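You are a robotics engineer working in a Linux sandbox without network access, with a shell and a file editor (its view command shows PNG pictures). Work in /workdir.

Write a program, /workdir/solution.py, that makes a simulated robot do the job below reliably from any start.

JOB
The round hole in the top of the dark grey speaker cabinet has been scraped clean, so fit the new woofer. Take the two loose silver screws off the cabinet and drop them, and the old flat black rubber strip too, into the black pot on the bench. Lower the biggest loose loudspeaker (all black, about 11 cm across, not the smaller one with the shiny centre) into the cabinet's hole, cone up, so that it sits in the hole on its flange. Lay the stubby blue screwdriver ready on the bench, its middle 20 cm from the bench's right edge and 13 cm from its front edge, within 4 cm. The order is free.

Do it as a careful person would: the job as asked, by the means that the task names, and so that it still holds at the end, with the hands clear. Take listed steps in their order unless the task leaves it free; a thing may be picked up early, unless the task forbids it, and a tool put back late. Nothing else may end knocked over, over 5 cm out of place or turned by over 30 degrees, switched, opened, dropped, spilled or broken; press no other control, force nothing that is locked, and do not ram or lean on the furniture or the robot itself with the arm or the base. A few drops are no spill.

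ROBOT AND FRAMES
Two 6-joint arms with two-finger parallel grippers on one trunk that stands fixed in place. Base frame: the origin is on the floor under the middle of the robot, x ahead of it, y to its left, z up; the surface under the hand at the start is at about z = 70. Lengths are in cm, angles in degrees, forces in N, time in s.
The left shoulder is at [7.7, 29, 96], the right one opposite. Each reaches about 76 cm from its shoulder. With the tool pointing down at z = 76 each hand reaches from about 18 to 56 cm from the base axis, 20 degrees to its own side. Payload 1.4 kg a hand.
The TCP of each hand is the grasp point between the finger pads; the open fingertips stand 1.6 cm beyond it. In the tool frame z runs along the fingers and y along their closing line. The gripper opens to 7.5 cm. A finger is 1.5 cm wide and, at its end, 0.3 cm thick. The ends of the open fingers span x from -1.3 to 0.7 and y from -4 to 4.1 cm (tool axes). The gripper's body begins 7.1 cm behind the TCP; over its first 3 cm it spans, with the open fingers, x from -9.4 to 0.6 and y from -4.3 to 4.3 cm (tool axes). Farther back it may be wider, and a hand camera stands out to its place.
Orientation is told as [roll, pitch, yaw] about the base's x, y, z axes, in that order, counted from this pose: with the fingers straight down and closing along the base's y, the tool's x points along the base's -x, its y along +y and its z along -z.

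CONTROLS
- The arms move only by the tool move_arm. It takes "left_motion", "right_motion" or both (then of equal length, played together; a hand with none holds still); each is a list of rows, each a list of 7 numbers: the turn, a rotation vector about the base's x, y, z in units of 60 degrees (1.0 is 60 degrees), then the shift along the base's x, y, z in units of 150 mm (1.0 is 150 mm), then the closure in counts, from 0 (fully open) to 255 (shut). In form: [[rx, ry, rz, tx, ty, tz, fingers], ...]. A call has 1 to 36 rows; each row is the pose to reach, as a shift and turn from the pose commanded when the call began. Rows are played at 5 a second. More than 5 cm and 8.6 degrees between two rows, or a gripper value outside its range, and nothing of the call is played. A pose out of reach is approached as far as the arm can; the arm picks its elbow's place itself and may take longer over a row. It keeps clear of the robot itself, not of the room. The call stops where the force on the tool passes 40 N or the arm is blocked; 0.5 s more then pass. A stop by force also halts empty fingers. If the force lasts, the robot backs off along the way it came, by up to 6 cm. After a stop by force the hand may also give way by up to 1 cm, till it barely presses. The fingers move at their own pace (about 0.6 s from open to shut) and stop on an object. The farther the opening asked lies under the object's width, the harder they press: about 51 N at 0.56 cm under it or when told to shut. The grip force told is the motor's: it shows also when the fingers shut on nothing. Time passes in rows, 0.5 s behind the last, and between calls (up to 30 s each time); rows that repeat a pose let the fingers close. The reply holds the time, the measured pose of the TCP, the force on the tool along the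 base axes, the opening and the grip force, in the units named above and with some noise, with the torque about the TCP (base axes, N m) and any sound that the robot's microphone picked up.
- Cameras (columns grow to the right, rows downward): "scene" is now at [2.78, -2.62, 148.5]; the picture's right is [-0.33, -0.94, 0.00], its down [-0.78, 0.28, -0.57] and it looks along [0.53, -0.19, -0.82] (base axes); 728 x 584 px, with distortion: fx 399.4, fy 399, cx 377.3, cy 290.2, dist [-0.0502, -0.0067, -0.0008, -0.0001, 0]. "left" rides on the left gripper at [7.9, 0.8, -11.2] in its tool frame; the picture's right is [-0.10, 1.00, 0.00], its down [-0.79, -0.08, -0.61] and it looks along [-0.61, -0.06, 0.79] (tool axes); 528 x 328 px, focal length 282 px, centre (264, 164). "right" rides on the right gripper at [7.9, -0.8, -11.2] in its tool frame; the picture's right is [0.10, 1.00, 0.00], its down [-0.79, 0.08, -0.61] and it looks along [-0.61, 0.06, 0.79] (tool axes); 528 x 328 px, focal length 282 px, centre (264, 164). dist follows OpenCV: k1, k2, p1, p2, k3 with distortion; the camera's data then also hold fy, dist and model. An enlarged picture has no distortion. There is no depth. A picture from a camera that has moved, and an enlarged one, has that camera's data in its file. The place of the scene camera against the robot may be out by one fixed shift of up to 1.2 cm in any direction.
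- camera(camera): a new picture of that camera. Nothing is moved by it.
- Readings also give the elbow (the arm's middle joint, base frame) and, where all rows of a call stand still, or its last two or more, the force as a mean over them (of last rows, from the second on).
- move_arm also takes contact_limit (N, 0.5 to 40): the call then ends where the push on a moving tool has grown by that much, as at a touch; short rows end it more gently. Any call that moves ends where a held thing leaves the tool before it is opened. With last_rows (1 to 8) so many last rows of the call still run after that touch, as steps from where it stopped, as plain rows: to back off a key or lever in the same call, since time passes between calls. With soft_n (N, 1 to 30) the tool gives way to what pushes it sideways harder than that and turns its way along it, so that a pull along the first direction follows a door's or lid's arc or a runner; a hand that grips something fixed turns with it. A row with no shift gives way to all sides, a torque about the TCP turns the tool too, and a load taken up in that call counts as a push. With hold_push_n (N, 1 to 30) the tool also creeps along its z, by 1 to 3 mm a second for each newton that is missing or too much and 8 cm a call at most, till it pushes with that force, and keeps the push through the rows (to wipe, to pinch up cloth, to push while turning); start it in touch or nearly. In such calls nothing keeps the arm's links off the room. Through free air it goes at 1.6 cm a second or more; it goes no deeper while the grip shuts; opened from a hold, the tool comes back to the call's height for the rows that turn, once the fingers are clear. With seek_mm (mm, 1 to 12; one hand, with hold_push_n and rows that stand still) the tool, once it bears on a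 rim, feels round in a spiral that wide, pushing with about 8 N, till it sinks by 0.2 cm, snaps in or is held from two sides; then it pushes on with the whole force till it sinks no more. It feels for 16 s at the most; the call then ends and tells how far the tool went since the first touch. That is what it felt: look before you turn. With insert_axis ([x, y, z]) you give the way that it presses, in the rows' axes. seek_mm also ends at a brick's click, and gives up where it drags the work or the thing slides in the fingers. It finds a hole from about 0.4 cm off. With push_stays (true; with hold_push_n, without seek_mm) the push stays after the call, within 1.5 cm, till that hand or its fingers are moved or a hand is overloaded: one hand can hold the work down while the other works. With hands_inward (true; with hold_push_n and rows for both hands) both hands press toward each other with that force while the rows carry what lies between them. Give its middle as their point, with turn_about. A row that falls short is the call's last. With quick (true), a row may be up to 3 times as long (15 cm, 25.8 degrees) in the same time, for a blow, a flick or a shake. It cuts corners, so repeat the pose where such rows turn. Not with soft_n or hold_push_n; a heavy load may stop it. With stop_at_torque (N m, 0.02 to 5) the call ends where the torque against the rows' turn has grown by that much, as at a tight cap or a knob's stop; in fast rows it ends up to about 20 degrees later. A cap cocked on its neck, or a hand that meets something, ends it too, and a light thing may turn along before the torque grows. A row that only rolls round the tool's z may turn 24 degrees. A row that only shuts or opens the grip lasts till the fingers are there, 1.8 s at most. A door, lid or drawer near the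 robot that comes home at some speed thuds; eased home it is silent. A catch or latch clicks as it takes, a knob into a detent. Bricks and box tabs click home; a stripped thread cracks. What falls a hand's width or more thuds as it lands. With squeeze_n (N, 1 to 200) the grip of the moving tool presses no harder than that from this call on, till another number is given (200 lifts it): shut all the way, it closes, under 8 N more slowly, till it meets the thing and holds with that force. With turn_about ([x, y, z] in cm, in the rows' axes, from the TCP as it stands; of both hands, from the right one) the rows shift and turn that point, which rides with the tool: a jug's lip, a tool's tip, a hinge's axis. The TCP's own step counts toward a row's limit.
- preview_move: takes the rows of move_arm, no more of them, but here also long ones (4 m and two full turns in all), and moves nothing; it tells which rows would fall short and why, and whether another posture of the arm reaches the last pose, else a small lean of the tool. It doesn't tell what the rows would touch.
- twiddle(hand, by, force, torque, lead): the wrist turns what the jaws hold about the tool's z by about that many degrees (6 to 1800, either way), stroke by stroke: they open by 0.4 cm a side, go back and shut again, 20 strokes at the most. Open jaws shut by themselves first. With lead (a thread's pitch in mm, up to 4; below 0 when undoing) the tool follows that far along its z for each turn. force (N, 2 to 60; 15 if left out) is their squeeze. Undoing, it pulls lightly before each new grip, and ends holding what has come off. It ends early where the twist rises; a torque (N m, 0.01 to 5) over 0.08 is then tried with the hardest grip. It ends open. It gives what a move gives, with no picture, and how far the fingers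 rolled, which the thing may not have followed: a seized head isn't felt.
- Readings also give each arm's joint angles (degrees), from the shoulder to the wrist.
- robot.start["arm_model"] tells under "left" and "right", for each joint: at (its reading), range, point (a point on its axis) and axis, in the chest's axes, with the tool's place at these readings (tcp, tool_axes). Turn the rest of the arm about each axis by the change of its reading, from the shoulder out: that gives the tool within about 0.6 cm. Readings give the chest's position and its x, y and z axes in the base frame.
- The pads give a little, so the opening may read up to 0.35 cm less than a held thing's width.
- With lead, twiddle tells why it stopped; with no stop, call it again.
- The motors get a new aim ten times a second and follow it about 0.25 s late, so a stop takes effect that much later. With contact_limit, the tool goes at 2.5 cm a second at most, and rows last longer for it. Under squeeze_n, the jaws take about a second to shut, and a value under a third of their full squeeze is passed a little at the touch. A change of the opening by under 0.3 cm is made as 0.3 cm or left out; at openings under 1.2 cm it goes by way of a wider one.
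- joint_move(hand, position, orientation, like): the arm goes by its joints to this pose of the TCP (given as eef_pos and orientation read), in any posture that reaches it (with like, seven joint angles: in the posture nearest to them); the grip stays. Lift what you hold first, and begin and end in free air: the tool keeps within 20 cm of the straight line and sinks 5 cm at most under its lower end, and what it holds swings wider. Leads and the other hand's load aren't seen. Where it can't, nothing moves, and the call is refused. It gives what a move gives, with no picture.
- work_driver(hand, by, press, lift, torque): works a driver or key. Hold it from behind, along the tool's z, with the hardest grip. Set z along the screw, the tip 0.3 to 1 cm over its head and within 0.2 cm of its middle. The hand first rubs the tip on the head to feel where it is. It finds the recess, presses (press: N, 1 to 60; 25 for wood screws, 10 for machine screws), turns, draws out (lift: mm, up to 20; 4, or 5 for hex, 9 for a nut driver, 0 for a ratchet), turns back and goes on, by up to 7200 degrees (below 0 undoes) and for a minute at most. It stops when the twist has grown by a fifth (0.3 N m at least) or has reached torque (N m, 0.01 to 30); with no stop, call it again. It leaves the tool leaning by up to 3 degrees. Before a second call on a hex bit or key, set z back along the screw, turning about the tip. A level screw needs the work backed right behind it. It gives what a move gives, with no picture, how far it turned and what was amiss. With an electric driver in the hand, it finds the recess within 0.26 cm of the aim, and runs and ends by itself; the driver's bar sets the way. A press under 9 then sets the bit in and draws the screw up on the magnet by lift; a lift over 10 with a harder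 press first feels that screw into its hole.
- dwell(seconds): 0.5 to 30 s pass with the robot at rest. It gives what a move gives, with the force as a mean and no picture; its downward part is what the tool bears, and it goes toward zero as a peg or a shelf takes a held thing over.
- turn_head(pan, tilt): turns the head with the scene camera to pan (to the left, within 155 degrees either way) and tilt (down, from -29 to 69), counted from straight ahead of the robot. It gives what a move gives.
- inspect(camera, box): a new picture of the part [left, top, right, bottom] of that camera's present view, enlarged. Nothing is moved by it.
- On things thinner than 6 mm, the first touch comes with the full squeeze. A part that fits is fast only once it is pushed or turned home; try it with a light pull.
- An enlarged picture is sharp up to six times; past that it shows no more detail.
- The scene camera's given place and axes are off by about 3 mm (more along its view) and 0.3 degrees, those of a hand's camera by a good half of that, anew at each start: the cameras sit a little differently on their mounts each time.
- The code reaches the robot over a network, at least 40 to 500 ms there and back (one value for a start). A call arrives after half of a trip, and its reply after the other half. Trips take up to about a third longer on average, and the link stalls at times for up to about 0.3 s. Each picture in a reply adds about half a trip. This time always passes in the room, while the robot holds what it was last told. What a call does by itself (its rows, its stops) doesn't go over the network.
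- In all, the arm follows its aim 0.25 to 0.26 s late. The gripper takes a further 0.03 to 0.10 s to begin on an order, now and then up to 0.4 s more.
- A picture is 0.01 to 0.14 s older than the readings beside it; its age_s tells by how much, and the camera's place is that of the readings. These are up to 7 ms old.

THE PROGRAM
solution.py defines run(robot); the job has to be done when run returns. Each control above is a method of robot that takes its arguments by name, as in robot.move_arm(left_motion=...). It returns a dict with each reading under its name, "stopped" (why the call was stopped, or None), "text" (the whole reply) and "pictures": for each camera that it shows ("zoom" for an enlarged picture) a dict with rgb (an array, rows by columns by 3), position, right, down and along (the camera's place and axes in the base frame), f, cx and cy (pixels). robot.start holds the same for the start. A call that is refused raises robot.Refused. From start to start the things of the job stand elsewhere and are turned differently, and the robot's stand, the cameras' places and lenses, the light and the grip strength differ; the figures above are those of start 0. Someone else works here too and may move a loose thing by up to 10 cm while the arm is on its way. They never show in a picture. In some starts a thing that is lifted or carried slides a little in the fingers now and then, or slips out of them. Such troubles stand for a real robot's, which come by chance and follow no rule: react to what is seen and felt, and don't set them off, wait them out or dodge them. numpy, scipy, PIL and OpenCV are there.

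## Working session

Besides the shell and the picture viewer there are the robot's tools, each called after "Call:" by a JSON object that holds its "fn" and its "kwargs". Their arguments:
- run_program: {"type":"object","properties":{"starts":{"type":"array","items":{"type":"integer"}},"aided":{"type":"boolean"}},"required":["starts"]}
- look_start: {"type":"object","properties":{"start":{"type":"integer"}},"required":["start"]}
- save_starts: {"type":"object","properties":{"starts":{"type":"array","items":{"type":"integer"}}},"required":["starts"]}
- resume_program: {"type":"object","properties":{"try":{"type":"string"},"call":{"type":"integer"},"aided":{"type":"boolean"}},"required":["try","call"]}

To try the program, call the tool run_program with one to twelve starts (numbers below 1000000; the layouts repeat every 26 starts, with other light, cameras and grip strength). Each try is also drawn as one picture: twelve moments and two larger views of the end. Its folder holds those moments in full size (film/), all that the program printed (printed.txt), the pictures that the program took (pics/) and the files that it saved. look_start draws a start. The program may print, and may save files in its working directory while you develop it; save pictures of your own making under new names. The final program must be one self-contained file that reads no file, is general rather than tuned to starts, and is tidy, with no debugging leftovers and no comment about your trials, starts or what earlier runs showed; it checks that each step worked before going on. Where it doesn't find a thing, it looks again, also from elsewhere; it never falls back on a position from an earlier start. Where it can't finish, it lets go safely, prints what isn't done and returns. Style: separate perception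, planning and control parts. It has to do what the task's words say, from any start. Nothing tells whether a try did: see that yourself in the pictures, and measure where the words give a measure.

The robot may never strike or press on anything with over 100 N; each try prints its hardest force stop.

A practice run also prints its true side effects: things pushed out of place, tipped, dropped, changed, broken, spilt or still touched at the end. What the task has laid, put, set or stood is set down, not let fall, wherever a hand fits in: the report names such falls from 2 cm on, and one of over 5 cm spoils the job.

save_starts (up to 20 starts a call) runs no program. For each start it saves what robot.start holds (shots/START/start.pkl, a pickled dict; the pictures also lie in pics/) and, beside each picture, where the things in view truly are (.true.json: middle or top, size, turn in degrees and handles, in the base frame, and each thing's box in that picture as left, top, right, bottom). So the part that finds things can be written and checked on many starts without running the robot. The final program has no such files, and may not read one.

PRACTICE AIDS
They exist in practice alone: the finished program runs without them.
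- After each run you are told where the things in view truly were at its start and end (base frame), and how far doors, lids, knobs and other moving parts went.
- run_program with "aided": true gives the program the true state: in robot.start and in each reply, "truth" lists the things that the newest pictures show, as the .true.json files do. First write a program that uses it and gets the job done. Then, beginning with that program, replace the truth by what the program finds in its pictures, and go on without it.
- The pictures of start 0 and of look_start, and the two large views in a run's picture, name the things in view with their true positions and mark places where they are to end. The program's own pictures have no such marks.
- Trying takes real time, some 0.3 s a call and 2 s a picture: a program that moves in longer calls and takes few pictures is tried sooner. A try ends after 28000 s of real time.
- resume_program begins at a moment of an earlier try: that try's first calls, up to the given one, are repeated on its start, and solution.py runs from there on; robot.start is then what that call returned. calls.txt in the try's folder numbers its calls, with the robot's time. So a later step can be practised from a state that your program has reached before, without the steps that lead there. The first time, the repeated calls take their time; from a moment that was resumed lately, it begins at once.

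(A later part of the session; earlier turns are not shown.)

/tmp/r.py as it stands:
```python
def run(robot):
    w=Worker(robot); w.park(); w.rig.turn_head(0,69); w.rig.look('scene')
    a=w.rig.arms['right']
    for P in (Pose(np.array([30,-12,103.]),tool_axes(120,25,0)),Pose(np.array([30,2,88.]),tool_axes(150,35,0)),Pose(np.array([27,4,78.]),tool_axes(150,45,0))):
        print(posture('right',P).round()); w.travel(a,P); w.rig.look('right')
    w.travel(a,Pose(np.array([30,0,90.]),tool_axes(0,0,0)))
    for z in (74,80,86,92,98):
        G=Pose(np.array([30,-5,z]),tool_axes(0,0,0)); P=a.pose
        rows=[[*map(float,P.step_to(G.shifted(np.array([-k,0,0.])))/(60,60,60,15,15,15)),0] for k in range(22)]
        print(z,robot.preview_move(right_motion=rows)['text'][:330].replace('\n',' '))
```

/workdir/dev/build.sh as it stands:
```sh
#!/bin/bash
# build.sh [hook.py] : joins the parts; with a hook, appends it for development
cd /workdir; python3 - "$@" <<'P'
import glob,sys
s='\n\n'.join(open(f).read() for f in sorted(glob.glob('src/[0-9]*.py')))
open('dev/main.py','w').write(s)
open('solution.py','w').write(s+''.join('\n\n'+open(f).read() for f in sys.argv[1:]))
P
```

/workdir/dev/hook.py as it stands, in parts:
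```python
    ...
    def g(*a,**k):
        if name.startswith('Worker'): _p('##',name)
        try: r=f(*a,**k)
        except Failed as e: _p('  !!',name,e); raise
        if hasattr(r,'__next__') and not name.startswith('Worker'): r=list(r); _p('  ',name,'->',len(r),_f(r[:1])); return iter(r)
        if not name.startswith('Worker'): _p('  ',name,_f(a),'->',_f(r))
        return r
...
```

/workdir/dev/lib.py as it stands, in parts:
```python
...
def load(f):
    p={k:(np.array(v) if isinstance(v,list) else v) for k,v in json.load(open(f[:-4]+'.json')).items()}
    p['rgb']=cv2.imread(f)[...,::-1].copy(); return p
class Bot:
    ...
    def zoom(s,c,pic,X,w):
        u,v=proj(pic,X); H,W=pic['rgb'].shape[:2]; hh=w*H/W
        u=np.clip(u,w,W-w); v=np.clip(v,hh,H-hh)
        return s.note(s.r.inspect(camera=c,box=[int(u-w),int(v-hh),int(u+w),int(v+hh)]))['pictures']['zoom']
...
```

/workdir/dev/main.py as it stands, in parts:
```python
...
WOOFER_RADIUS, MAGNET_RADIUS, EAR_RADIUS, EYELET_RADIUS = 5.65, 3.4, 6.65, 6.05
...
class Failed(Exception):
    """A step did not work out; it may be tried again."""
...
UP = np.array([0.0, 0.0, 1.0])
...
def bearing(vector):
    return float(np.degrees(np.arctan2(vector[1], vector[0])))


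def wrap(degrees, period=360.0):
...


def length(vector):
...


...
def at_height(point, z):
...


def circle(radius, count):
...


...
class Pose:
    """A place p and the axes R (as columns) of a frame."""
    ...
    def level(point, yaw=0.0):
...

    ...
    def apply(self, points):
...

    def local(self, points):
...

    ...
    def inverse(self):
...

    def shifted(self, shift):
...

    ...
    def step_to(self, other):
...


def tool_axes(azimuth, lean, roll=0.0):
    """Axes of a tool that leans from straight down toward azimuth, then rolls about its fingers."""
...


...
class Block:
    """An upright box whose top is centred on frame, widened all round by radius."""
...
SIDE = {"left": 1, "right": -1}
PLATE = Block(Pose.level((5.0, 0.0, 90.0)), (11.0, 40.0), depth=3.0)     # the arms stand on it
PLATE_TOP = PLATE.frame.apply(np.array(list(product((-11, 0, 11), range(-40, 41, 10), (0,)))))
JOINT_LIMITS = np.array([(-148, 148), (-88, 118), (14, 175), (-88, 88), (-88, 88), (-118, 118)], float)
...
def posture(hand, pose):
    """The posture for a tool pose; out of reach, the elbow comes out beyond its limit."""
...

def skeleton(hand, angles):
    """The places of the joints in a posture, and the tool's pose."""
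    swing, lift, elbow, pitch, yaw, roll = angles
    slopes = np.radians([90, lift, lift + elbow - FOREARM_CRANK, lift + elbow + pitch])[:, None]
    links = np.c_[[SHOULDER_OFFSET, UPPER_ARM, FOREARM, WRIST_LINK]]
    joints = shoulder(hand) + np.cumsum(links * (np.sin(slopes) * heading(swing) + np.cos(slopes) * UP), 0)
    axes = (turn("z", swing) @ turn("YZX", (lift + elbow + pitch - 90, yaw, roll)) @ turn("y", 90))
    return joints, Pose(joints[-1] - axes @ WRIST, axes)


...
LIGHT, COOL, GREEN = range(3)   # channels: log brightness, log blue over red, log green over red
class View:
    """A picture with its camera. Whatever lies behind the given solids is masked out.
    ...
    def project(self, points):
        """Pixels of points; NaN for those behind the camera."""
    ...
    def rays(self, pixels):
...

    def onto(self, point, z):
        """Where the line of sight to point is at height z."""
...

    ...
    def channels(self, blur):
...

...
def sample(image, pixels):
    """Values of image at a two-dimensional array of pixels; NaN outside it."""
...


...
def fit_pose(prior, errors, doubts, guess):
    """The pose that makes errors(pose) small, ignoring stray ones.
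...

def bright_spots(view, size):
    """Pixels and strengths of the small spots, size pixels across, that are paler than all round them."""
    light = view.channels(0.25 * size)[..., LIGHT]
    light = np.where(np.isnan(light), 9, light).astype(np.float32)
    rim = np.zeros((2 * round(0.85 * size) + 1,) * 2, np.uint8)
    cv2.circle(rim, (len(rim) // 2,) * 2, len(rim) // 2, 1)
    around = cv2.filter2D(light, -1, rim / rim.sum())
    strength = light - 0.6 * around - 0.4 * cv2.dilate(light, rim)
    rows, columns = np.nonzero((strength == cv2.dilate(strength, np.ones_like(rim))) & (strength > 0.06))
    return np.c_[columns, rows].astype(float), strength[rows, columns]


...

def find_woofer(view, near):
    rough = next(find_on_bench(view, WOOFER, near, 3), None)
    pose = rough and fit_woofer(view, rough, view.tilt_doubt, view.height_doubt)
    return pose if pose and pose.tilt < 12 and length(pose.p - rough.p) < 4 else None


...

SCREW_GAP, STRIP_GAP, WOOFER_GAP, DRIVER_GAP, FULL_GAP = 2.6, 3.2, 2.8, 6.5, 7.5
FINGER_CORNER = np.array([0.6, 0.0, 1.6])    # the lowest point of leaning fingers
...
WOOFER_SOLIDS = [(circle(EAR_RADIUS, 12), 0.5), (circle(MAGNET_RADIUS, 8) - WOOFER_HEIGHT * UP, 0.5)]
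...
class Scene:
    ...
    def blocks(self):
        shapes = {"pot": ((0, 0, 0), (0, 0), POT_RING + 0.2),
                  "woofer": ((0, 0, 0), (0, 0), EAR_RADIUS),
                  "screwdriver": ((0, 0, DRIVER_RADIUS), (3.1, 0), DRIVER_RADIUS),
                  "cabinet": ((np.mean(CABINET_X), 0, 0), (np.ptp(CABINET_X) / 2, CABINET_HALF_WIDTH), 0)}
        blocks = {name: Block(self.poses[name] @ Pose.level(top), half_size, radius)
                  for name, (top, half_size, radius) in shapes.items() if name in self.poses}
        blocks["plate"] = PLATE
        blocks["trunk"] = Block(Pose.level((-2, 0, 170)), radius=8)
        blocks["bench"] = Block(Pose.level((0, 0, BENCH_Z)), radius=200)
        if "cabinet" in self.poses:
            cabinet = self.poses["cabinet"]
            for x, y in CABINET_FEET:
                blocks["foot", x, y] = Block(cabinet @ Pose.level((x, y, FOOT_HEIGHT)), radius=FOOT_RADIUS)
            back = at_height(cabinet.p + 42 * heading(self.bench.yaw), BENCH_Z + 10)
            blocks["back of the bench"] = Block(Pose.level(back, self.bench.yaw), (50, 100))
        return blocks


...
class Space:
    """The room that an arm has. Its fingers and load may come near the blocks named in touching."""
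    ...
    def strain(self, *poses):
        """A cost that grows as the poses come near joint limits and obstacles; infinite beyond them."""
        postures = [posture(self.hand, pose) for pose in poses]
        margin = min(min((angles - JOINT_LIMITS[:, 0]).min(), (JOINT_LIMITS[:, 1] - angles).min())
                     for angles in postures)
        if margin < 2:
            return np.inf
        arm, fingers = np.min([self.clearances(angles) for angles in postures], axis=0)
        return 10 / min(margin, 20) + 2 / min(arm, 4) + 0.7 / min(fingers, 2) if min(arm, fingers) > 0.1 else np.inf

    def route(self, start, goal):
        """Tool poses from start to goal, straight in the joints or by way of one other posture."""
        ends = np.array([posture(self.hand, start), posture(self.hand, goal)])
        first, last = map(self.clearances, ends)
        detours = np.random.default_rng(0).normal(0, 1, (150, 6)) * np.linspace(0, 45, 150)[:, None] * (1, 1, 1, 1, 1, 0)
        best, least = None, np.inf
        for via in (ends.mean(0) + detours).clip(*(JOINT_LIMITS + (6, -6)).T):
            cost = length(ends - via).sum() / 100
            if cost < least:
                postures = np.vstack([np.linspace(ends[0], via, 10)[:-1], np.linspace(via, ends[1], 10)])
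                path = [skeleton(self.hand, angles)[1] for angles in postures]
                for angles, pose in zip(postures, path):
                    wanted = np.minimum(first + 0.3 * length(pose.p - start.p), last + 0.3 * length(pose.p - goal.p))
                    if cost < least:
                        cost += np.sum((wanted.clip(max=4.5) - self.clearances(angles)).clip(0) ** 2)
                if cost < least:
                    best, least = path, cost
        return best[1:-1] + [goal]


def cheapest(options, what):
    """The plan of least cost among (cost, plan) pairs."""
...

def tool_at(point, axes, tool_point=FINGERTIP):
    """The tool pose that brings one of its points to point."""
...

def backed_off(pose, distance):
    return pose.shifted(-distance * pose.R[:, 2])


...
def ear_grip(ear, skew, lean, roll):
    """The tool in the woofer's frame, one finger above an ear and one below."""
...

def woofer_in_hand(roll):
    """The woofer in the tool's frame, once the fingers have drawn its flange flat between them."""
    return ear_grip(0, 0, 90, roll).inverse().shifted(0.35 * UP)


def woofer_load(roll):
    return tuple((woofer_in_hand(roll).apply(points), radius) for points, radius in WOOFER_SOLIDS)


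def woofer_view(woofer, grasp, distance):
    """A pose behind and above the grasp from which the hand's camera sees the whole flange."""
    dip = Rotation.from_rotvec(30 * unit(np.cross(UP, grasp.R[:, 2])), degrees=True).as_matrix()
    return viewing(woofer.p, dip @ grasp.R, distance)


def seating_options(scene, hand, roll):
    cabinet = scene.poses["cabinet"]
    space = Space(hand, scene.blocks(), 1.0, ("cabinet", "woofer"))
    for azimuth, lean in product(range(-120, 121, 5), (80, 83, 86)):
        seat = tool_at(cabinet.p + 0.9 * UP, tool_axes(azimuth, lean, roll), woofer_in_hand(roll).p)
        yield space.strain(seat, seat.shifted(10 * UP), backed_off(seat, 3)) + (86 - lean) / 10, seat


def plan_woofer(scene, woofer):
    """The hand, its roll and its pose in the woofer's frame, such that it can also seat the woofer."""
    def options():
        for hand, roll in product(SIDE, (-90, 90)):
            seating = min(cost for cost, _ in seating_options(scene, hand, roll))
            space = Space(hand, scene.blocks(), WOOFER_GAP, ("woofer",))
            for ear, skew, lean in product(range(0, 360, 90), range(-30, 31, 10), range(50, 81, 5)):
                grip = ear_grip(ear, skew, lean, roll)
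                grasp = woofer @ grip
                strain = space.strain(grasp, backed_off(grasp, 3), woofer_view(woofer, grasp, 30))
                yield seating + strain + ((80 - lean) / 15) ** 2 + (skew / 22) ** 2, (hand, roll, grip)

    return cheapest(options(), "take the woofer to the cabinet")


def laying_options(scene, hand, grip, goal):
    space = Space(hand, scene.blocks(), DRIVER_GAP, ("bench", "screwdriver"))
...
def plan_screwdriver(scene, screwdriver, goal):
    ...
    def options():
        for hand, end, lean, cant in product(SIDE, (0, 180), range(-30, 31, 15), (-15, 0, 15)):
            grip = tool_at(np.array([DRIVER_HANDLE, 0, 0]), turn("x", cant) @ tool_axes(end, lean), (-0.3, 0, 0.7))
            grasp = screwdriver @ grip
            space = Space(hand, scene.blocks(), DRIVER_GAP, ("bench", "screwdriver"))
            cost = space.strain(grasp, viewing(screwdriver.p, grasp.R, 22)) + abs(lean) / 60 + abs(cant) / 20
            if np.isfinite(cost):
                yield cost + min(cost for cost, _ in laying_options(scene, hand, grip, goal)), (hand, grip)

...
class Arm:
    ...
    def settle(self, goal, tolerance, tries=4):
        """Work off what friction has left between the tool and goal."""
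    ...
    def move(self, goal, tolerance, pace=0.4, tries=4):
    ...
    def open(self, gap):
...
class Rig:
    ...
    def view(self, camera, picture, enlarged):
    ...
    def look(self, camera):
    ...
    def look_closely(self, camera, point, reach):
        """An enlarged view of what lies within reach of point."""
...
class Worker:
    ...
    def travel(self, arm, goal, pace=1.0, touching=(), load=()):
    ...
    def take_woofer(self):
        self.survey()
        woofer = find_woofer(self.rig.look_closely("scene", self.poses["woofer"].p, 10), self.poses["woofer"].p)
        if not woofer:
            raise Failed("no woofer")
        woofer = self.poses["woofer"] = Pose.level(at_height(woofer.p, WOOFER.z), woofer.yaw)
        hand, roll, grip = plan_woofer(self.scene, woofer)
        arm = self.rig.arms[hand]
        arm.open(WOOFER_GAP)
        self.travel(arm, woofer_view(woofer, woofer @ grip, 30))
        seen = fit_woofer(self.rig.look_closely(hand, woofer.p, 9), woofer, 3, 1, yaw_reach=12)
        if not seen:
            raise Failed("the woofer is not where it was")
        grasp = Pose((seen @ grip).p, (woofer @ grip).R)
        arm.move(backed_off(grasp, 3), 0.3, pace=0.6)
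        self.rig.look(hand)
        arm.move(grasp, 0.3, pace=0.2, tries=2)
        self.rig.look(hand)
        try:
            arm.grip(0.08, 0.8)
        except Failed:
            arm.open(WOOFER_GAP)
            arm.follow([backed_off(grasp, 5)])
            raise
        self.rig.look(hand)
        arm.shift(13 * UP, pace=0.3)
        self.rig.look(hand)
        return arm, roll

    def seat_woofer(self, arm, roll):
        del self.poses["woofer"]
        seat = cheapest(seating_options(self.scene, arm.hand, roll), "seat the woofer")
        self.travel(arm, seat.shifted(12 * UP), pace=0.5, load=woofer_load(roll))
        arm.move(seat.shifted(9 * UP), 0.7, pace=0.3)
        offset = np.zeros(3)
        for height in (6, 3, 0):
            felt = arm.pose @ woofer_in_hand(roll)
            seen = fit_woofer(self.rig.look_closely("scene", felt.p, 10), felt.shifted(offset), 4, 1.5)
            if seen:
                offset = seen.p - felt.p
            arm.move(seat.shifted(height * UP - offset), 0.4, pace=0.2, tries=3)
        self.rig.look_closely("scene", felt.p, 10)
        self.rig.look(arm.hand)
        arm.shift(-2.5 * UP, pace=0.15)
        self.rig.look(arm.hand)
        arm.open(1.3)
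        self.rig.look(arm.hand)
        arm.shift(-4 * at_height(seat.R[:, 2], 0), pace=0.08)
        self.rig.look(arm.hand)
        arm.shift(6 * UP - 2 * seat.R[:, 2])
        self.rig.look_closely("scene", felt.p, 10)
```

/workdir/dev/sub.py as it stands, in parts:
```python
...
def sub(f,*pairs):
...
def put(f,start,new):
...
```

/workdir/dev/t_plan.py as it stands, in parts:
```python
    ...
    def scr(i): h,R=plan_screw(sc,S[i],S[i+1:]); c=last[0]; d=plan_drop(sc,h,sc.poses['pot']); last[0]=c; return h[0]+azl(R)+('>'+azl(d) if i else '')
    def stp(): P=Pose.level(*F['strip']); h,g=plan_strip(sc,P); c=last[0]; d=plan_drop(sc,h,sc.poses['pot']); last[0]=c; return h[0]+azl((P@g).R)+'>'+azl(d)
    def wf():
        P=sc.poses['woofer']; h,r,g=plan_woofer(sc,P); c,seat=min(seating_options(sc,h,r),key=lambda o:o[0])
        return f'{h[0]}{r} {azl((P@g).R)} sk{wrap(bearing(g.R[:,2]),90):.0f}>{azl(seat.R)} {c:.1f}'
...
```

View /workdir/pics/m.png

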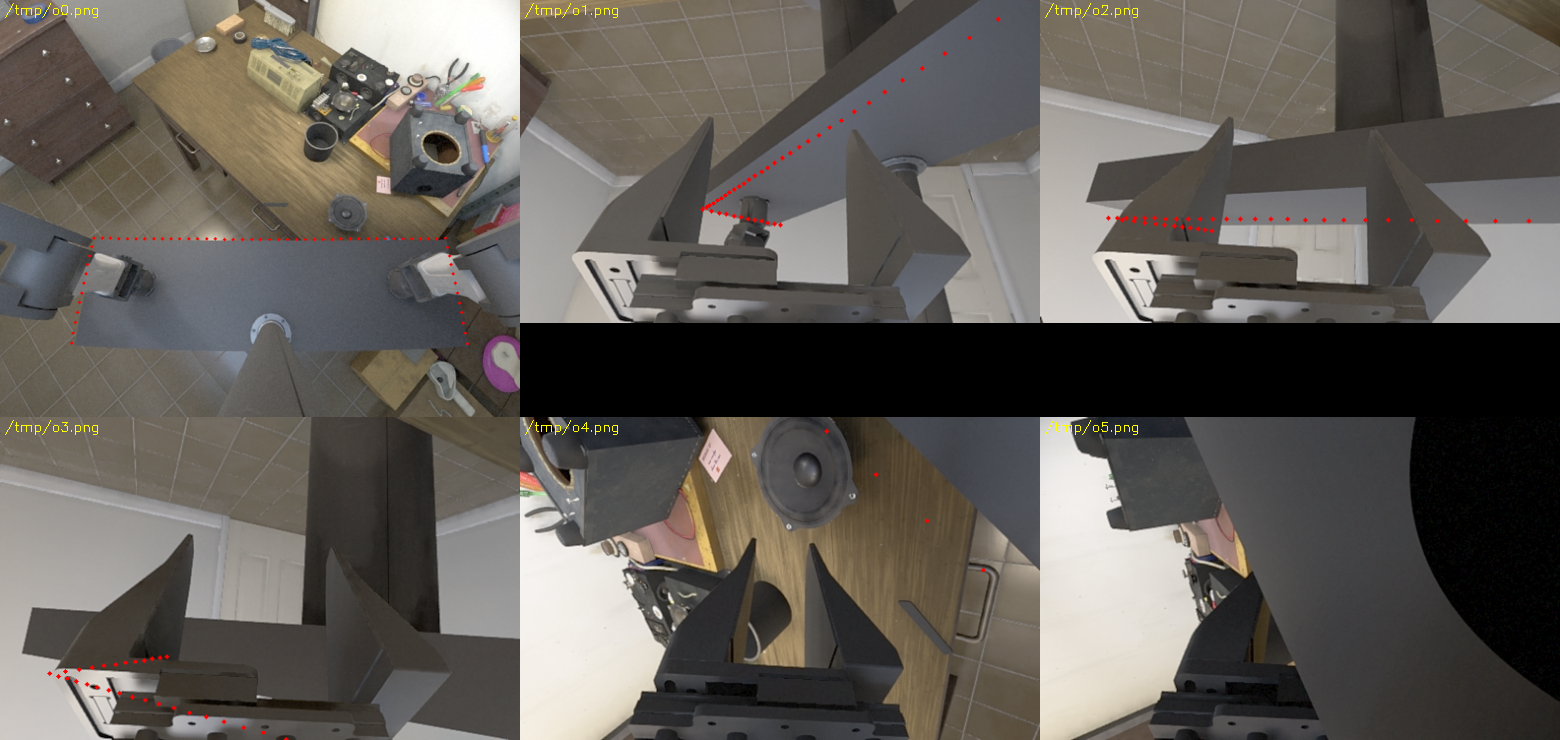

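```bash
cd /workdir; cat > /tmp/t.py <<'P'
import sys,glob; sys.path.insert(0,'/workdir/dev')
from main import *; from lib import load
np.set_printoptions(precision=1,suppress=True,linewidth=170)
V=lambda n:View(load(f'runs/015_start28/pics/{n}.png'),[],(1,1)); k=528/520
def tri(obs):
    A=np.zeros((3,3)); b=np.zeros(3)
    for v,u in obs: d=v.rays(np.array(u,float)); M=np.eye(3)-np.outer(d,d); A+=M; b+=M@v.origin
    return np.linalg.solve(A,b)
h=V('005_scene')
print(tri([(h,np.array([93,237])*1.4),(V('012_right'),(46*k,201*k)),(V('015_right'),(22*k,236*k))]),tri([(V('012_right'),(59*k,163*k)),(V('015_right'),(32*k,190*k))]))
for u in ([93,237],[447,241],[72,346],[468,349],[271,328]):
    d=h.rays(np.array(u)*1.4); print([h.onto(h.origin+d,z) for z in (84,86,88)])
for n,us in (('012_right',[(260,188),(260,141),(296,70),(395,60)]),('015_right',[(270,205),(305,130),(436,130)]),('010_right',[(330,77),(330,50)])):
    v=V(n)
    for u in us: d=v.rays(np.array(u)*k); print(n,u,v.origin+d*(16-v.origin[0])/d[0],v.origin+d*(5-v.origin[0])/d[0])
P
python3 /tmp/t.py
```

```text
[17.8 42.8 87.4] [17.2 44.5 81.3]
[array([17.9, 44.5, 84. ]), array([17.4, 43.1, 86. ]), array([16.8, 41.7, 88. ])]
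[array([ 16.9, -44.5,  84. ]), array([ 16.4, -43.1,  86. ]), array([ 15.9, -41.7,  88. ])]
[array([-7.3, 44. , 84. ]), array([-7. , 42.6, 86. ]), array([-6.7, 41.2, 88. ])]
[array([ -7.9, -44.1,  84. ]), array([ -7.6, -42.7,  86. ]), array([ -7.3, -41.3,  88. ])]
[array([-2.5, -0.3, 84. ]), array([-2.4, -0.3, 86. ]), array([-2.3, -0.3, 88. ])]
012_right (260, 188) [16.   8.8 86.7] [ 5.  14.1 84.1]
012_right (260, 141) [16.   9.1 81.3] [ 5.  14.5 76.4]
012_right (296, 70) [16.   5.  73.1] [ 5.   8.7 64.6]
012_right (395, 60) [16.  -5.1 74.5] [ 5.  -5.7 66.7]
015_right (270, 205) [16.   8.1 80.6] [ 5.  12.8 80.8]
015_right (305, 130) [16.   5.2 73.7] [ 5.   8.6 70.8]
015_right (436, 130) [16.  -4.7 74.1] [ 5.  -6.  71.4]
010_right (330, 77) [16.  -5.9 84.7] [ 5.   2.5 71.7]
010_right (330, 50) [16.  -6.5 80.6] [ 5.   1.8 65.3]
```

```bash
cd /workdir; python3 - <<'P'
import sys; sys.path.insert(0,'/workdir/dev')
from sub import *
sub(1,("Block(Pose.level((5.0, 0.0, 90.0)), (11.0, 40.0), depth=3.0)","Block(Pose.level((4.8, 0.0, 86.2)), (12.0, 43.0), depth=5.4)"),
("product((-11, 0, 11), range(-40, 41, 10), (0,))","product((-12, 0, 12), np.linspace(-43, 43, 23), (0,))"))
sub(3,("Block(Pose.level((-2, 0, 170)), radius=8)","Block(Pose.level((-2, 0, 170)), (7, 7))"),("(-15, 0, 15)):","(-20, -10, 0, 10, 20)):"),("2.8, 6.5, 7.5","2.8, 5.6, 7.5"))
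s=open('src/2_perception.py').read()
i,j=s.index('def bright_spots'),s.index('def find_woofer')
s=s[:i]+'''def ring_kernel(inner, outer, cell):
    steps = cell * np.arange(-round(outer / cell), round(outer / cell) + 1)
    radii = np.hypot(*np.meshgrid(steps, steps))
    kernel = ((inner <= radii) & (radii <= outer)).astype(np.float32)
    return kernel / kernel.sum()


def eyelet_spots(view, plane, grey):
    """Places and strengths of the small pale rings on an even, grey ground in a plane."""
    cell = 0.05
    plan, points = view.plan(plane, 10, cell)
    plan = np.nan_to_num(plan - grey, nan=2.0)
    ring, ground = ring_kernel(0.12, 0.26, cell), ring_kernel(0.34, 0.48, cell)
    around = cv2.filter2D(plan, -1, ground)
    uneven = cv2.filter2D(plan[..., LIGHT] ** 2, -1, ground) - around[..., LIGHT] ** 2
    paler = np.tanh(cv2.morphologyEx(plan[..., LIGHT], cv2.MORPH_TOPHAT, np.ones((13, 13), np.uint8)) / 0.35)
    shape = cv2.filter2D(paler, -1, ring) - cv2.filter2D(paler, -1, ground)
    strength = (shape - 0.5 * np.sqrt(uneven.clip(0)) - length(around[..., COOL:])
                - (abs(around[..., LIGHT]) - 0.5).clip(0))
    peaks = (shape == cv2.dilate(shape, np.ones((11, 11), np.uint8))) & (strength > 0.1)
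    slopes = np.stack(np.gradient(shape), -1)[peaks]
    bends = np.stack([ndimage.correlate1d(shape, (-1, 2, -1), axis) for axis in (0, 1)], -1)[peaks]
    return points[peaks] + cell * slopes / (bends + 1e-6) @ plane.R[:, :2].T, strength[peaks]


def fit_woofer(view, prior, yaw_reach=45, tilt_doubt=None):
    """The woofer's pose near prior from the silver eyelets in at least three of its ears, or None."""
    doubts = (tilt_doubt or view.tilt_doubt, 30, view.height_doubt)
    eyelets, scale = circle(EYELET_RADIUS, 4), view.scale(prior.p)
    image = view.channels(0.1 * scale)

    def colours(pose, radii):
        values = sample(image, view.project(pose.apply([circle(radius, 36) for radius in radii]))).reshape(-1, 3)
        return values[np.isfinite(values[:, LIGHT])]

    cone = colours(prior, (2.0, 3.0, 4.0))
    if len(cone) < 30:
        return None
    grey = np.median(cone, axis=0)
    spots, strengths = eyelet_spots(view, prior, grey)
    spots, guesses = view.project(spots), {}
    for spin in np.arange(-yaw_reach, yaw_reach + 1, 3.0):
        turned = prior @ Pose.level((0, 0, 0), spin)
        gaps = spots[:, None] - np.nan_to_num(view.project(turned.apply(eyelets)), nan=-999.0)
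        for shift in gaps[length(gaps) < 3.2 * scale]:
            merit = strengths[:, None] * (1 - (length(gaps - shift) / (0.9 * scale)) ** 2)
            chosen = tuple(np.where(merit.max(0) > 0, merit.argmax(0), -1))
            if chosen.count(-1) <= 1:
                guesses[chosen] = turned

    best, best_merit = None, 0.4
    for chosen, guess in guesses.items():
        used = np.array(chosen) >= 0
        found = np.array(chosen)[used]

        def errors(trial):
            misses = view.project(trial.apply(eyelets[used])) - spots[found]
            return np.nan_to_num(misses, nan=999.0).ravel() / (0.025 * scale)

        pose = fit_pose(guess, errors, doubts, guess)
        strain = np.sum(np.r_[errors(pose) / 3, guess.step_to(pose)[[0, 1, 2, 5]] / (doubts[0], *doubts)] ** 2)
        rim = length((colours(pose, (4.4, 5.3)) - grey) * (0.2, 1, 1))
        merit = strengths[found].sum() - 0.02 * strain - 2 * np.mean(rim > 0.2)
        if merit > best_merit:
            best, best_merit = pose, merit
    return best


'''+s[j:]
s=s.replace("fit_woofer(view, rough, view.tilt_doubt, view.height_doubt)","fit_woofer(view, rough)")
open('src/2_perception.py','w').write(s)
sub(5,("woofer, 3, 1, yaw_reach=12)","woofer, yaw_reach=12)"),("felt.shifted(offset), 4, 1.5)","felt.shifted(offset), tilt_doubt=4)"))
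P
bash dev/build.sh; cat > /tmp/t.py <<'P'
import sys,glob; sys.path.insert(0,'/workdir/dev')
import main
from main import *; from lib import load; from truth import full
np.set_printoptions(precision=2,suppress=True,linewidth=170)
es=main.eyelet_spots
def e2(*a): r=es(*a); print(np.sort(r[1])[::-1][:7],end=' '); return r
main.eyelet_spots=e2
for f,p,y,d in [('014_start38/pics/034',(67.99,-8.16,97.28),108,(4,.7)),('014_start38/pics/040',(68.8,-8,93.8),108,(4,.7)),('014_start38/pics/046',(71.3,-8.9,92),108,(4,.7)),
   ('014_start38/pics/008',(44.5,.7,74.8),0,(.3,.7)),('014_start38/pics/015',(44.5,.7,74.8),0,(3,1)),('014_start28/pics/012',(28.4,-22.9,74.8),24,(3,1)),('008_start27/pics/011',(22.8,-3,74.8),0,(.3,.7))]+[(g[5:-9],(64.3,-8.2,z),120,(4,.7)) for g,z in zip(sorted(glob.glob('runs/014_start40/pics/*zoom.png'))[3:6],(97,92,92))]:
    r=fit_woofer(View(load(f'runs/{f}_zoom.png'),[],d),Pose.level(p,y)); print(f[9:],r and (r.p,round(r.yaw),round(r.tilt,1)))
P
python3 /tmp/t.py; python3 dev/t_plan.py 2>/dev/null; sed -n '/seat_woofer/,/inspect/p' runs/014_start40/log.txt | head -9 | cut -c1-130
```

```text
[0.7  0.56 0.56 0.38 0.37 0.3  0.28] 38/pics/034 (array([68.67, -6.66, 96.99]), 132, 6.3)
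[0.7  0.57 0.53 0.39 0.31 0.28 0.26] 38/pics/040 (array([69.67, -6.25, 93.37]), 134, 7.4)
[0.67 0.63 0.62 0.4  0.33 0.29 0.28] 38/pics/046 (array([72.75, -7.53, 92.16]), 133, 4.1)
[0.72 0.67 0.64 0.59 0.4  0.34 0.26] 38/pics/008 (array([44.56,  0.72, 75.14]), 47, 0.0)
[0.71 0.7  0.7  0.65 0.4  0.29 0.25] 38/pics/015 (array([45.19, -0.19, 75.13]), 47, 0.8)
[0.79 0.75 0.74 0.36 0.31 0.27 0.22] 28/pics/012 (array([ 26.48, -22.44,  73.92]), 21, 2.1)
[0.59 0.58 0.58 0.24 0.23 0.22 0.22] 27/pics/011 (array([22.37, -2.74, 75.14]), -25, 0.0)
[0.56 0.41 0.3  0.3  0.27 0.26 0.25] 40/pics/037 None
[0.62 0.61 0.59 0.52 0.39 0.38 0.38] 40/pics/044 (array([64.9 , -9.31, 90.58]), 132, 2.8)
[0.61 0.57 0.52 0.4  0.35 0.34 0.31] 40/pics/050 (array([65.38, -9.33, 91.58]), 139, 5.4)
## Worker.seat_woofer
   [25] l 32r [ 4.64 -8.41 26.63] -> [ 36.58 -21.09 112.27] az-115/92 F [3.9, -3.8, -2.8] gap 0.14 
   [26] l 32r [ 24.75  17.3  -13.  ] -> [61.12 -3.11 98.12] az-59/84 F [-2.5, 0.5, -4.1] gap 0.14 
   [27] l 5r [-0.54  0.61 -1.32] -> [60.66 -2.56 97.81] az-60/86 F [-0.1, 0.8, -2.6] gap 0.14 
   [28] inspect scene
  !! Worker.seat_woofer the left arm was stopped: stopped in row 4 (left hand): the force on the tool passed its limit at 40 N (th
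   [41] l 30r [-7.17 39.38 38.52] -> [72.66  2.39 98.35] az-51/88 F [-0.3, -0.7, -6.3] gap 0.14 
   [42] l 30r [-46.42  18.55 -24.57] -> [59.73 22.21 86.03] az-69/31 F [-3.1, 0.0, -0.4] gap 0.07 stopped in row 30 (left hand): t
```

```bash
cd /workdir; python3 - <<'P'
import sys; sys.path.insert(0,'/workdir/dev')
from sub import *
put(3,'def woofer_in_hand','''
def woofer_in_hand(skew, roll):
    """The woofer in the tool's frame, once the fingers have drawn its flange flat between them."""
    return ear_grip(0, skew, 90, roll).inverse().shifted(0.35 * UP)
''')
put(3,'def woofer_load','''
def woofer_load(skew, roll):
    return tuple((woofer_in_hand(skew, roll).apply(points), radius) for points, radius in WOOFER_SOLIDS)
''')
put(3,'def seating_options','''
def seating_options(scene, hand, skew, roll):
    """Costs and tool poses that hold the woofer in the hole, its far side on the panel."""
    cabinet = scene.poses["cabinet"]
    space = Space(hand, scene.blocks(), 1.0, ("cabinet", "woofer"))
    for azimuth, lean in product(range(-120, 121, 5), (80, 83, 86)):
        seat = tool_at(cabinet.p + 0.9 * UP, tool_axes(azimuth, lean, roll), woofer_in_hand(skew, roll).p)
        yield space.strain(seat, seat.shifted(10 * UP), backed_off(seat, 3)) + (86 - lean) / 10, seat
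''')
put(3,'def plan_woofer','''
def plan_woofer(scene, woofer):
    """The hand, its skew and roll and its pose in the woofer's frame, such that it can also seat the woofer."""
    def options():
        for hand, skew, roll in product(SIDE, range(-30, 31, 10), (-90, 90)):
            seating = min(cost for cost, _ in seating_options(scene, hand, skew, roll))
            space = Space(hand, scene.blocks(), WOOFER_GAP, ("woofer",))
            for ear, lean in product(range(0, 360, 90), range(50, 81, 5)):
                grip = ear_grip(ear, skew, lean, roll)
                grasp = woofer @ grip
                strain = space.strain(grasp, backed_off(grasp, 3), woofer_view(woofer, grasp),
                                      grasp.shifted(5 * UP), grasp.shifted(10 * UP))
                yield seating + strain + ((80 - lean) / 15) ** 2 + (skew / 20) ** 2, (hand, skew, roll, grip)

    return cheapest(options(), "take the woofer to the cabinet")
''')
sub(3,("def woofer_view(woofer, grasp, distance)","def woofer_view(woofer, grasp)"),("dip @ grasp.R, distance)","dip @ grasp.R, 31)"),
('''                path = [skeleton(self.hand, angles)[1] for angles in postures]
''','''                path = [skeleton(self.hand, angles)[1] for angles in postures]
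                if self.load:
                    path = [unrolled(pose) for pose in path]
                    postures = [posture(self.hand, pose) for pose in path]
                    cost += 4 * max(abs(pose.R[2, 2]) for pose in path) + max(0, -min(map(joint_margin, postures)))
'''),
('''        margin = min(min((angles - JOINT_LIMITS[:, 0]).min(), (JOINT_LIMITS[:, 1] - angles).min())
                     for angles in postures)
''','''        margin = min(map(joint_margin, postures))
'''),
('''        """Tool poses from start to goal, straight in the joints or by way of one other posture."""''',
'''        """Tool poses from start to goal, straight in the joints or by way of one other posture.

        A load is kept as level as can be.
        """'''),
('''def backed_off(''','''def unrolled(pose):
    """The pose rolled about the fingers till its x is level."""
    return pose @ Pose.level((0, 0, 0), wrap(bearing((pose.R[2, 1], -pose.R[2, 0])), 180))


def backed_off('''))
sub(1,('''def skeleton(''','''def joint_margin(angles):
    return min((angles - JOINT_LIMITS[:, 0]).min(), (JOINT_LIMITS[:, 1] - angles).min())


def skeleton('''))
sub(5,("hand, roll, grip = plan_woofer","hand, skew, roll, grip = plan_woofer"),("woofer @ grip, 30)","woofer @ grip)"),("return arm, roll","return arm, skew, roll"),
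("        arm.move(backed_off(grasp, 3), 0.3, pace=0.6)\n        self.rig.look(hand)\n","        self.travel(arm, backed_off(grasp, 3), 0.6)\n        arm.settle(backed_off(grasp, 3), 0.3)\n"))
put(5,'    def seat_woofer','''
    def held_woofer(self, arm, skew, roll):
        """The woofer's pose in the head camera, and its skew in the fingers, between which it may have swivelled."""
        view = self.rig.look_closely("scene", arm.pose.apply(woofer_in_hand(skew, roll).p), 11)
        for swivel in (0, -25, 25, -50, 50, -75, 75):
            felt = arm.pose @ woofer_in_hand(skew + swivel, roll)
            seen = fit_woofer(view, felt, yaw_reach=15, tilt_doubt=4)
            if seen:
                return seen, skew + swivel - wrap(seen.yaw - felt.yaw)
        raise Failed("the woofer can't be seen in the fingers")

    def seat_woofer(self, arm, skew, roll):
        del self.poses["woofer"]
        for _ in range(2):
            planned_skew = skew
            seat = cheapest(seating_options(self.scene, arm.hand, skew, roll), "seat the woofer")
            self.travel(arm, seat.shifted(12 * UP), pace=0.5, load=woofer_load(skew, roll))
            arm.move(seat.shifted(9 * UP), 0.7, pace=0.3)
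            seen, skew = self.held_woofer(arm, skew, roll)
            if abs(skew - planned_skew) < 15:
                break
        for height in (6.5, 3.5, 0.9):
            goal = tool_at(self.poses["cabinet"].p + height * UP, seat.R, arm.pose.local(seen.p))
            arm.move(goal, 0.4, pace=0.2, tries=2)
            seen, skew = self.held_woofer(arm, skew, roll)
        self.rig.look(arm.hand)
        arm.shift(-2.5 * UP, pace=0.15)
        self.rig.look(arm.hand)
        arm.open(1.3)
        self.rig.look(arm.hand)
        arm.shift(-4 * at_height(seat.R[:, 2], 0), pace=0.08)
        self.rig.look(arm.hand)
        arm.shift(6 * UP - 2 * seat.R[:, 2])
        self.rig.look_closely("scene", seen.p, 10)
''')
sub('dev/t_plan.py',("h,r,g=plan_woofer(sc,P); c,seat=min(seating_options(sc,h,r)","h,k,r,g=plan_woofer(sc,P); c,seat=min(seating_options(sc,h,k,r)"))
P
bash dev/build.sh dev/hook.py /tmp/r.py; python3 dev/t_plan.py 2>&1 | tail -30
```

```text
Traceback (most recent call last):
  File "/workdir/dev/t_plan.py", line 32, in <module>
    tr('s',lambda:scr(0)); tr('s',lambda:scr(1)); tr('T',stp); tr('W',wf); tr('D',dr); print(out,round(time.time()-t))
    ~~^^^^^^^^^^^^^^^^^^^
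  File "/workdir/dev/t_plan.py", line 24, in tr
    try: r=f(); out+=f' |{n} {r} c{last[0]:.1f}'
           ~^^
  File "/workdir/dev/t_plan.py", line 32, in <lambda>
    tr('s',lambda:scr(0)); tr('s',lambda:scr(1)); tr('T',stp); tr('W',wf); tr('D',dr); print(out,round(time.time()-t))
                  ~~~^^^
  File "/workdir/dev/t_plan.py", line 26, in scr
    def scr(i): h,R=plan_screw(sc,S[i],S[i+1:]); c=last[0]; d=plan_drop(sc,h,sc.poses['pot']); last[0]=c; return h[0]+azl(R)+('>'+azl(d) if i else '')
                                                              ^^^^^^^^^
NameError: name 'plan_drop' is not defined. Did you mean: 'plan_strip'?
```

```bash
cd /workdir; sed -i "s/plan_drop(sc,h,sc.poses\['pot'\])/ch(drop_options(sc,h),'')/; s/+('>'+azl(d) if i else '')//; s/+'>'+azl(d)//" dev/t_plan.py; python3 dev/t_plan.py 2>&1 | grep '|' | sed 's/ c\([0-9]\)/:\1/g'
```

```text
0 |s l-30/44:8.1 |s l-27/50:9.1 |T l19/0:5.7 |W l-90 -127/60 sk20>-45/86 1.4:5.7 |D r82/0:2.7 8
1 |s l-32/35:7.1 |s l-29/41:8.1 |T l72/20:5.3 |W l-90 -125/70 sk-10>-60/86 1.4:3.8 |D r-45/0:2.9 9
2 |s r-16/20:6.6 |s r-6/20:7.4 |T r-92/10:5.3 |W FAIL Failed |D r-124/36:6.5 4
3 |s l-26/38:7.6 |s l-23/47:8.8 |T l-100/10:5.4 |W l-90 -100/75 sk10>-55/86 1.4:3.5 |D r98/0:2.7 9
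4 |s l-24/50:8.4 |s l-21/56:9.4 |T l-105/10:5.1 |W l90 29/60 sk10>-70/86 1.4:5.6 |D r89/0:2.8 8
5 |s l-24/50:8.6 |s l-21/56:9.5 |T l142/10:5.2 |W r90 101/75 sk0>35/86 1.4:3.5 |D r-63/0:2.7 8
6 |s l-20/44:7.9 |s l-17/53:9.1 |T l-51/10:7.2 |W r90 68/65 sk20>35/86 1.4:5.0 |D r130/0:2.7 8
7 |s l-32/35:6.9 |s l-29/41:7.9 |T r170/20:11.0 |W l-90 -126/60 sk10>-55/86 1.4:5.5 |D r-27/0:2.9 8
8 |s l-24/50:8.3 |s l-21/56:9.2 |T l-179/10:5.1 |W l-90 -90/75 sk-0>-60/86 1.4:3.3 |D r25/15:3.0 8
9 |s l-30/44:7.9 |s l-27/50:8.9 |T l26/20:6.1 |W l-90 -111/60 sk20>-45/86 1.4:6.6 |D r99/0:2.7 9
10 |s l-28/53:8.7 |s l-25/62:9.7 |T l-11/nan:5.4 |W l-90 -68/75 sk10>-40/86 1.4:4.8 |D r109/0:2.7 9
11 |s l-24/50:8.3 |s l-21/56:9.3 |T l92/30:6.5 |W l-90 -116/70 sk20>-40/86 1.4:4.4 |D r28/0:2.7 8
12 |s l-28/53:8.7 |s l-25/62:9.8 |T l128/10:5.3 |W r-90 -23/70 sk20>55/86 1.4:4.4 |D r11/15:3.0 7
13 |s l-28/53:8.5 |s l-25/62:9.6 |T l58/10:5.2 |W r90 91/70 sk-10>30/86 1.4:3.6 |D r37/15:3.0 8
14 |s l-30/44:7.9 |s l-27/50:8.9 |T l80/10:4.9 |W l-90 -124/70 sk20>-45/86 1.4:4.4 |D r108/0:2.7 9
15 |s l-24/50:8.6 |s l-21/56:9.6 |T l-63/0:5.7 |W r-90 -27/70 sk-0>50/86 1.4:3.4 |D r93/0:2.7 8
16 |s l-32/35:7.3 |s l-29/41:8.3 |T l-64/20:6.1 |W r90 80/60 sk20>45/83 1.9:7.4 |D r2/0:3.0 8
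17 |s l-24/50:8.4 |s l-21/56:9.4 |T l-24/20:6.2 |W r90 122/70 sk-20>25/86 1.4:4.8 |D r76/0:2.8 7
18 |s l-24/50:8.7 |s l-21/56:9.6 |T l41/20:6.1 |W l-90 -61/70 sk0>-60/86 1.4:3.3 |D r107/0:2.7 8
19 |s l-24/50:8.5 |s l-21/56:9.4 |T l-10/20:6.3 |W l-90 -121/55 sk0>-60/86 1.4:6.3 |D r-23/0:2.7 8
20 |s l-26/38:7.6 |s l-23/47:8.9 |T l75/10:6.1 |W l-90 -59/65 sk-10>-60/86 1.4:4.5 |D r21/15:3.0 8
21 |s l-26/38:7.6 |s l-23/47:8.8 |T l72/10:5.0 |W l-90 -68/70 sk-10>-60/86 1.4:3.7 |D r81/0:2.7 8
23 |s l-30/44:8.1 |s l-27/50:9.1 |T l-120/10:5.2 |W r90 100/60 sk-0>40/86 1.7:6.2 |D r-47/15:3.0 8
24 |s l-24/50:8.5 |s l-21/56:9.4 |T l160/10:5.5 |W l-90 -113/60 sk10>-55/86 1.4:5.0 |D r98/0:2.7 8
25 |s l-26/38:7.4 |s l-23/47:8.6 |T l-72/10:4.9 |W l90 36/65 sk10>-70/86 1.4:5.0 |D r107/0:2.7 9
```

Call:
{"fn": "run_program", "kwargs": {"starts": [38,40,28], "aided": true}}

```text
start 38: the program ran to its end; ended at 42 s after 18 calls; force stops 0; side effects: none; picture: runs/016_start38/film.png
truly, at the start (base frame, cm): black rubber strip middle [33.9, 19.9, 70.1], turned 128.0 degrees; new four-inch woofer middle [45.3, 0.0, 72.4], turned 92.0 degrees; round woofer hole top [68.8, -8.7, 82.3], turned -54.0 degrees; stubby screwdriver middle [46.7, -21.1, 71.6], turned -169.0 degrees; repair bench top top [61.5, 34.8, 70.0], turned -90.0 degrees; low black pot middle [51.0, 19.1, 74.3], turned 17.0 degrees; iron socket switch middle [27.2, -10.0, 61.1], turned to -12.0 degrees (shut -12.0, open 12.0); pink repair ticket middle [59.0, -3.8, 70.1], its own corners [[60.1, -0.2, 70.0], [55.3, -3.8, 70.0], [57.9, -7.4, 70.0], [62.7, -3.9, 70.0]], 100% lying open; right bench drawer middle [42.5, 18.0, 59.7], slid to 0.0 (shut 0.0, open 28.0)
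truly, at the end (base frame, cm): black rubber strip middle [33.9, 19.9, 70.1], turned 128.0 degrees; new four-inch woofer middle [45.3, 0.0, 72.4], turned 92.0 degrees; stubby screwdriver middle [46.7, -21.1, 71.6], turned -169.0 degrees; repair bench top top [61.5, 34.8, 70.0], turned -90.0 degrees; iron socket switch middle [27.2, -10.0, 61.1], turned to -12.0 degrees (shut -12.0, open 12.0); low black pot middle [51.0, 19.1, 74.3], turned 17.0 degrees; pink repair ticket middle [59.0, -3.8, 70.1], its own corners [[60.1, -0.2, 70.0], [55.3, -3.8, 70.0], [57.9, -7.4, 70.0], [62.7, -3.9, 70.0]], 100% lying open; right bench drawer middle [42.5, 18.0, 59.7], slid to 0.0 (shut 0.0, open 28.0); subwoofer cabinet middle [70.7, -7.3, 80.8], turned -54.0 degrees; black speaker wire middle [70.9, 5.8, 72.4]; red speaker wire middle [70.9, 5.4, 72.3]; terminal tag middle [66.4, 21.8, 75.1], turned -40.0 degrees
truly, parts that move: iron socket switch turns from -12 (shut) to 12 (open) degrees: -12 at the start, -12 to -12 on the way, -12 at the end; right bench drawer slides from 0 (shut) to 280 (open) mm: 0 at the start, 0 to 0 on the way, 0 at the end
[ 31.   7.  85.  87.  25. -89.]
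[  45.   37.   80.   74.   34. -108.]
[  46.   48.   88.   57.   43. -109.]
74 right hand would fall short: row 6, 7, 8, 9, 10, 11, 12, 13, 14, 15, 16, 17, 18, 19, 20, 21, 22 (row 6: the arm would meet the robot's body; short by 1.1 cm and 0.0 degrees; no clear posture reaches the last pose from here)
80 right hand would fall short: row 15, 16, 17, 18, 19, 20, 21, 22 (row 15: the arm would meet the robot's body; short by 1.1 cm and 0.0 degrees; no clear posture reaches the last pose from here)
86 right hand would fall short: row 15, 16, 17, 18, 19, 20, 21, 22 (row 15: the arm would meet the robot's body; short by 1.0 cm and 0.0 degrees; no clear posture reaches the last pose from here)
92 every row is in reach
98 every row is in reach

start 40: the program ran to its end; ended at 43 s after 18 calls; force stops 0; side effects: none; picture: runs/016_start40/film.png
truly, at the start (base frame, cm): black rubber strip middle [35.2, 8.6, 70.1], turned 80.0 degrees; black pot top [46.7, 23.4, 70.4], turned 87.0 degrees; new four-inch woofer middle [26.8, -14.6, 72.4], turned -9.0 degrees; round woofer hole top [63.8, -8.7, 82.3], turned -54.0 degrees; stubby screwdriver middle [43.2, -20.1, 71.6], turned -72.0 degrees; low black pot middle [46.7, 23.4, 74.3], turned 87.0 degrees; terminal tag middle [61.4, 21.8, 75.1], turned -40.0 degrees; pink repair ticket middle [54.0, -3.8, 70.1], its own corners [[55.1, -0.2, 70.0], [50.3, -3.8, 70.0], [52.9, -7.4, 70.0], [57.7, -3.9, 70.0]], 100% lying open; amplifier board middle [60.6, 29.7, 76.6], turned -90.0 degrees; right bench drawer middle [37.5, 18.0, 59.7], slid to 0.0 (shut 0.0, open 28.0); subwoofer cabinet middle [65.7, -7.3, 80.8], turned -54.0 degrees; three-inch woofer middle [64.9, 24.4, 76.7], turned -78.0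 degrees; radio volume knob middle [59.1, 41.0, 80.6], turned to 0.0 degrees (shut 0.0, open 270.0)
truly, at the end (base frame, cm): black rubber strip middle [35.2, 8.6, 70.1], turned 80.0 degrees; black pot top [46.7, 23.4, 70.4], turned 87.0 degrees; new four-inch woofer middle [26.8, -14.6, 72.4], turned -9.0 degrees; stubby screwdriver middle [43.2, -20.1, 71.6], turned -72.0 degrees; repair bench top top [56.5, 34.8, 70.0], turned -90.0 degrees; pink repair ticket middle [54.0, -3.8, 70.1], its own corners [[55.1, -0.2, 70.0], [50.3, -3.8, 70.0], [52.9, -7.4, 70.0], [57.7, -3.9, 70.0]], 100% lying open; low black pot middle [46.7, 23.4, 74.3], turned 87.0 degrees; subwoofer cabinet middle [65.7, -7.3, 80.8], turned -54.0 degrees; black speaker wire middle [65.9, 5.8, 72.4]; red speaker wire middle [65.9, 5.4, 72.3]; terminal tag middle [61.4, 21.8, 75.1], turned -40.0 degrees; three-inch woofer middle [64.9, 24.4, 76.7], turned -78.0 degrees
truly, parts that move: right bench drawer slides from 0 (shut) to 280 (open) mm: 0 at the start, 0 to 0 on the way, 0 at the end; radio volume knob turns from 0 (shut) to 270 (open) degrees: 0 at the start, 0 to 0 on the way, 0 at the end
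[ 31.   7.  85.  87.  25. -89.]
[  45.   37.   80.   74.   34. -108.]
[  46.   48.   88.   57.   43. -109.]
74 right hand would fall short: row 6, 7, 8, 9, 10, 11, 12, 13, 14, 15, 16, 17, 18, 19, 20, 21, 22 (row 6: the arm would meet the robot's body; short by 1.1 cm and 0.0 degrees; no clear posture reaches the last pose from here)
80 right hand would fall short: row 15, 16, 17, 18, 19, 20, 21, 22 (row 15: the arm would meet the robot's body; short by 1.1 cm and 0.0 degrees; no clear posture reaches the last pose from here)
86 right hand would fall short: row 15, 16, 17, 18, 19, 20, 21, 22 (row 15: the arm would meet the robot's body; short by 1.1 cm and 0.0 degrees; no clear posture reaches the last pose from here)
92 every row is in reach
98 every row is in reach

start 28: the program ran to its end; ended at 37 s after 18 calls; force stops 0; side effects: none; picture: runs/016_start28/film.png
truly, at the start (base frame, cm): black rubber strip middle [31.9, -1.7, 70.1], turned 88.0 degrees; black pot top [52.3, -16.1, 70.4], turned 13.0 degrees; old screw middle [50.1, -42.8, 87.6], turned -135.0 degrees; old screw middle [45.5, -41.0, 87.6], turned -135.0 degrees; new four-inch woofer middle [27.7, -22.8, 72.4], turned 159.0 degrees; round woofer hole top [42.5, -47.7, 82.3], turned -99.0 degrees; stubby screwdriver middle [19.1, -38.5, 71.6], turned -93.0 degrees; repair bench top top [68.1, -11.8, 70.0], turned -135.0 degrees; subwoofer cabinet middle [44.8, -48.1, 80.8], turned -99.0 degrees; pink repair ticket middle [39.0, -37.3, 70.1], its own corners [[42.3, -35.6, 70.0], [36.4, -34.6, 70.0], [35.7, -39.1, 70.0], [41.6, -40.0, 70.0]], 100% lying open; red speaker wire middle [54.0, -39.2, 72.3]; black speaker wire middle [54.2, -38.9, 72.4]; black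 flat screwdriver middle [39.4, -64.3, 72.9], turned -128.0 degrees; low black pot middle [52.3, -16.1, 74.3], turned 13.0 degrees; terminal tag middle [62.3, -24.5, 75.1], turned -85.0 degrees; short cream wire middle [64.3, -28.9, 75.1], turned -135.0 degrees
truly, at the end (base frame, cm): black rubber strip middle [31.9, -1.7, 70.1], turned 88.0 degrees; black pot top [52.3, -16.1, 70.4], turned 13.0 degrees; new four-inch woofer middle [27.7, -22.8, 72.4], turned 159.0 degrees; stubby screwdriver middle [19.1, -38.5, 71.6], turned -93.0 degrees; repair bench top top [68.1, -11.8, 70.0], turned -135.0 degrees; low black pot middle [52.3, -16.1, 74.3], turned 13.0 degrees; right bench drawer middle [42.8, -10.2, 59.7], slid to 0.0 (shut 0.0, open 28.0); terminal tag middle [62.3, -24.5, 75.1], turned -85.0 degrees; amplifier board middle [67.4, -18.3, 76.6], turned -135.0 degrees
truly, parts that move: right bench drawer slides from 0 (shut) to 280 (open) mm: 0 at the start, 0 to 0 on the way, 0 at the end
[ 31.   7.  85.  87.  25. -89.]
[  45.   37.   80.   74.   34. -108.]
[  46.   48.   88.   57.   43. -109.]
74 right hand would fall short: row 6, 7, 8, 9, 10, 11, 12, 13, 14, 15, 16, 17, 18, 19, 20, 21, 22 (row 6: the arm would meet the robot's body; short by 1.0 cm and 0.0 degrees; no clear posture reaches the last pose from here)
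80 right hand would fall short: row 15, 16, 17, 18, 19, 20, 21, 22 (row 15: the arm would meet the robot's body; short by 1.0 cm and 0.0 degrees; no clear posture reaches the last pose from here)
86 right hand would fall short: row 15, 16, 17, 18, 19, 20, 21, 22 (row 15: the arm would meet the robot's body; short by 0.9 cm and 0.0 degrees; no clear posture reaches the last pose from here)
92 every row is in reach
98 every row is in reach
```

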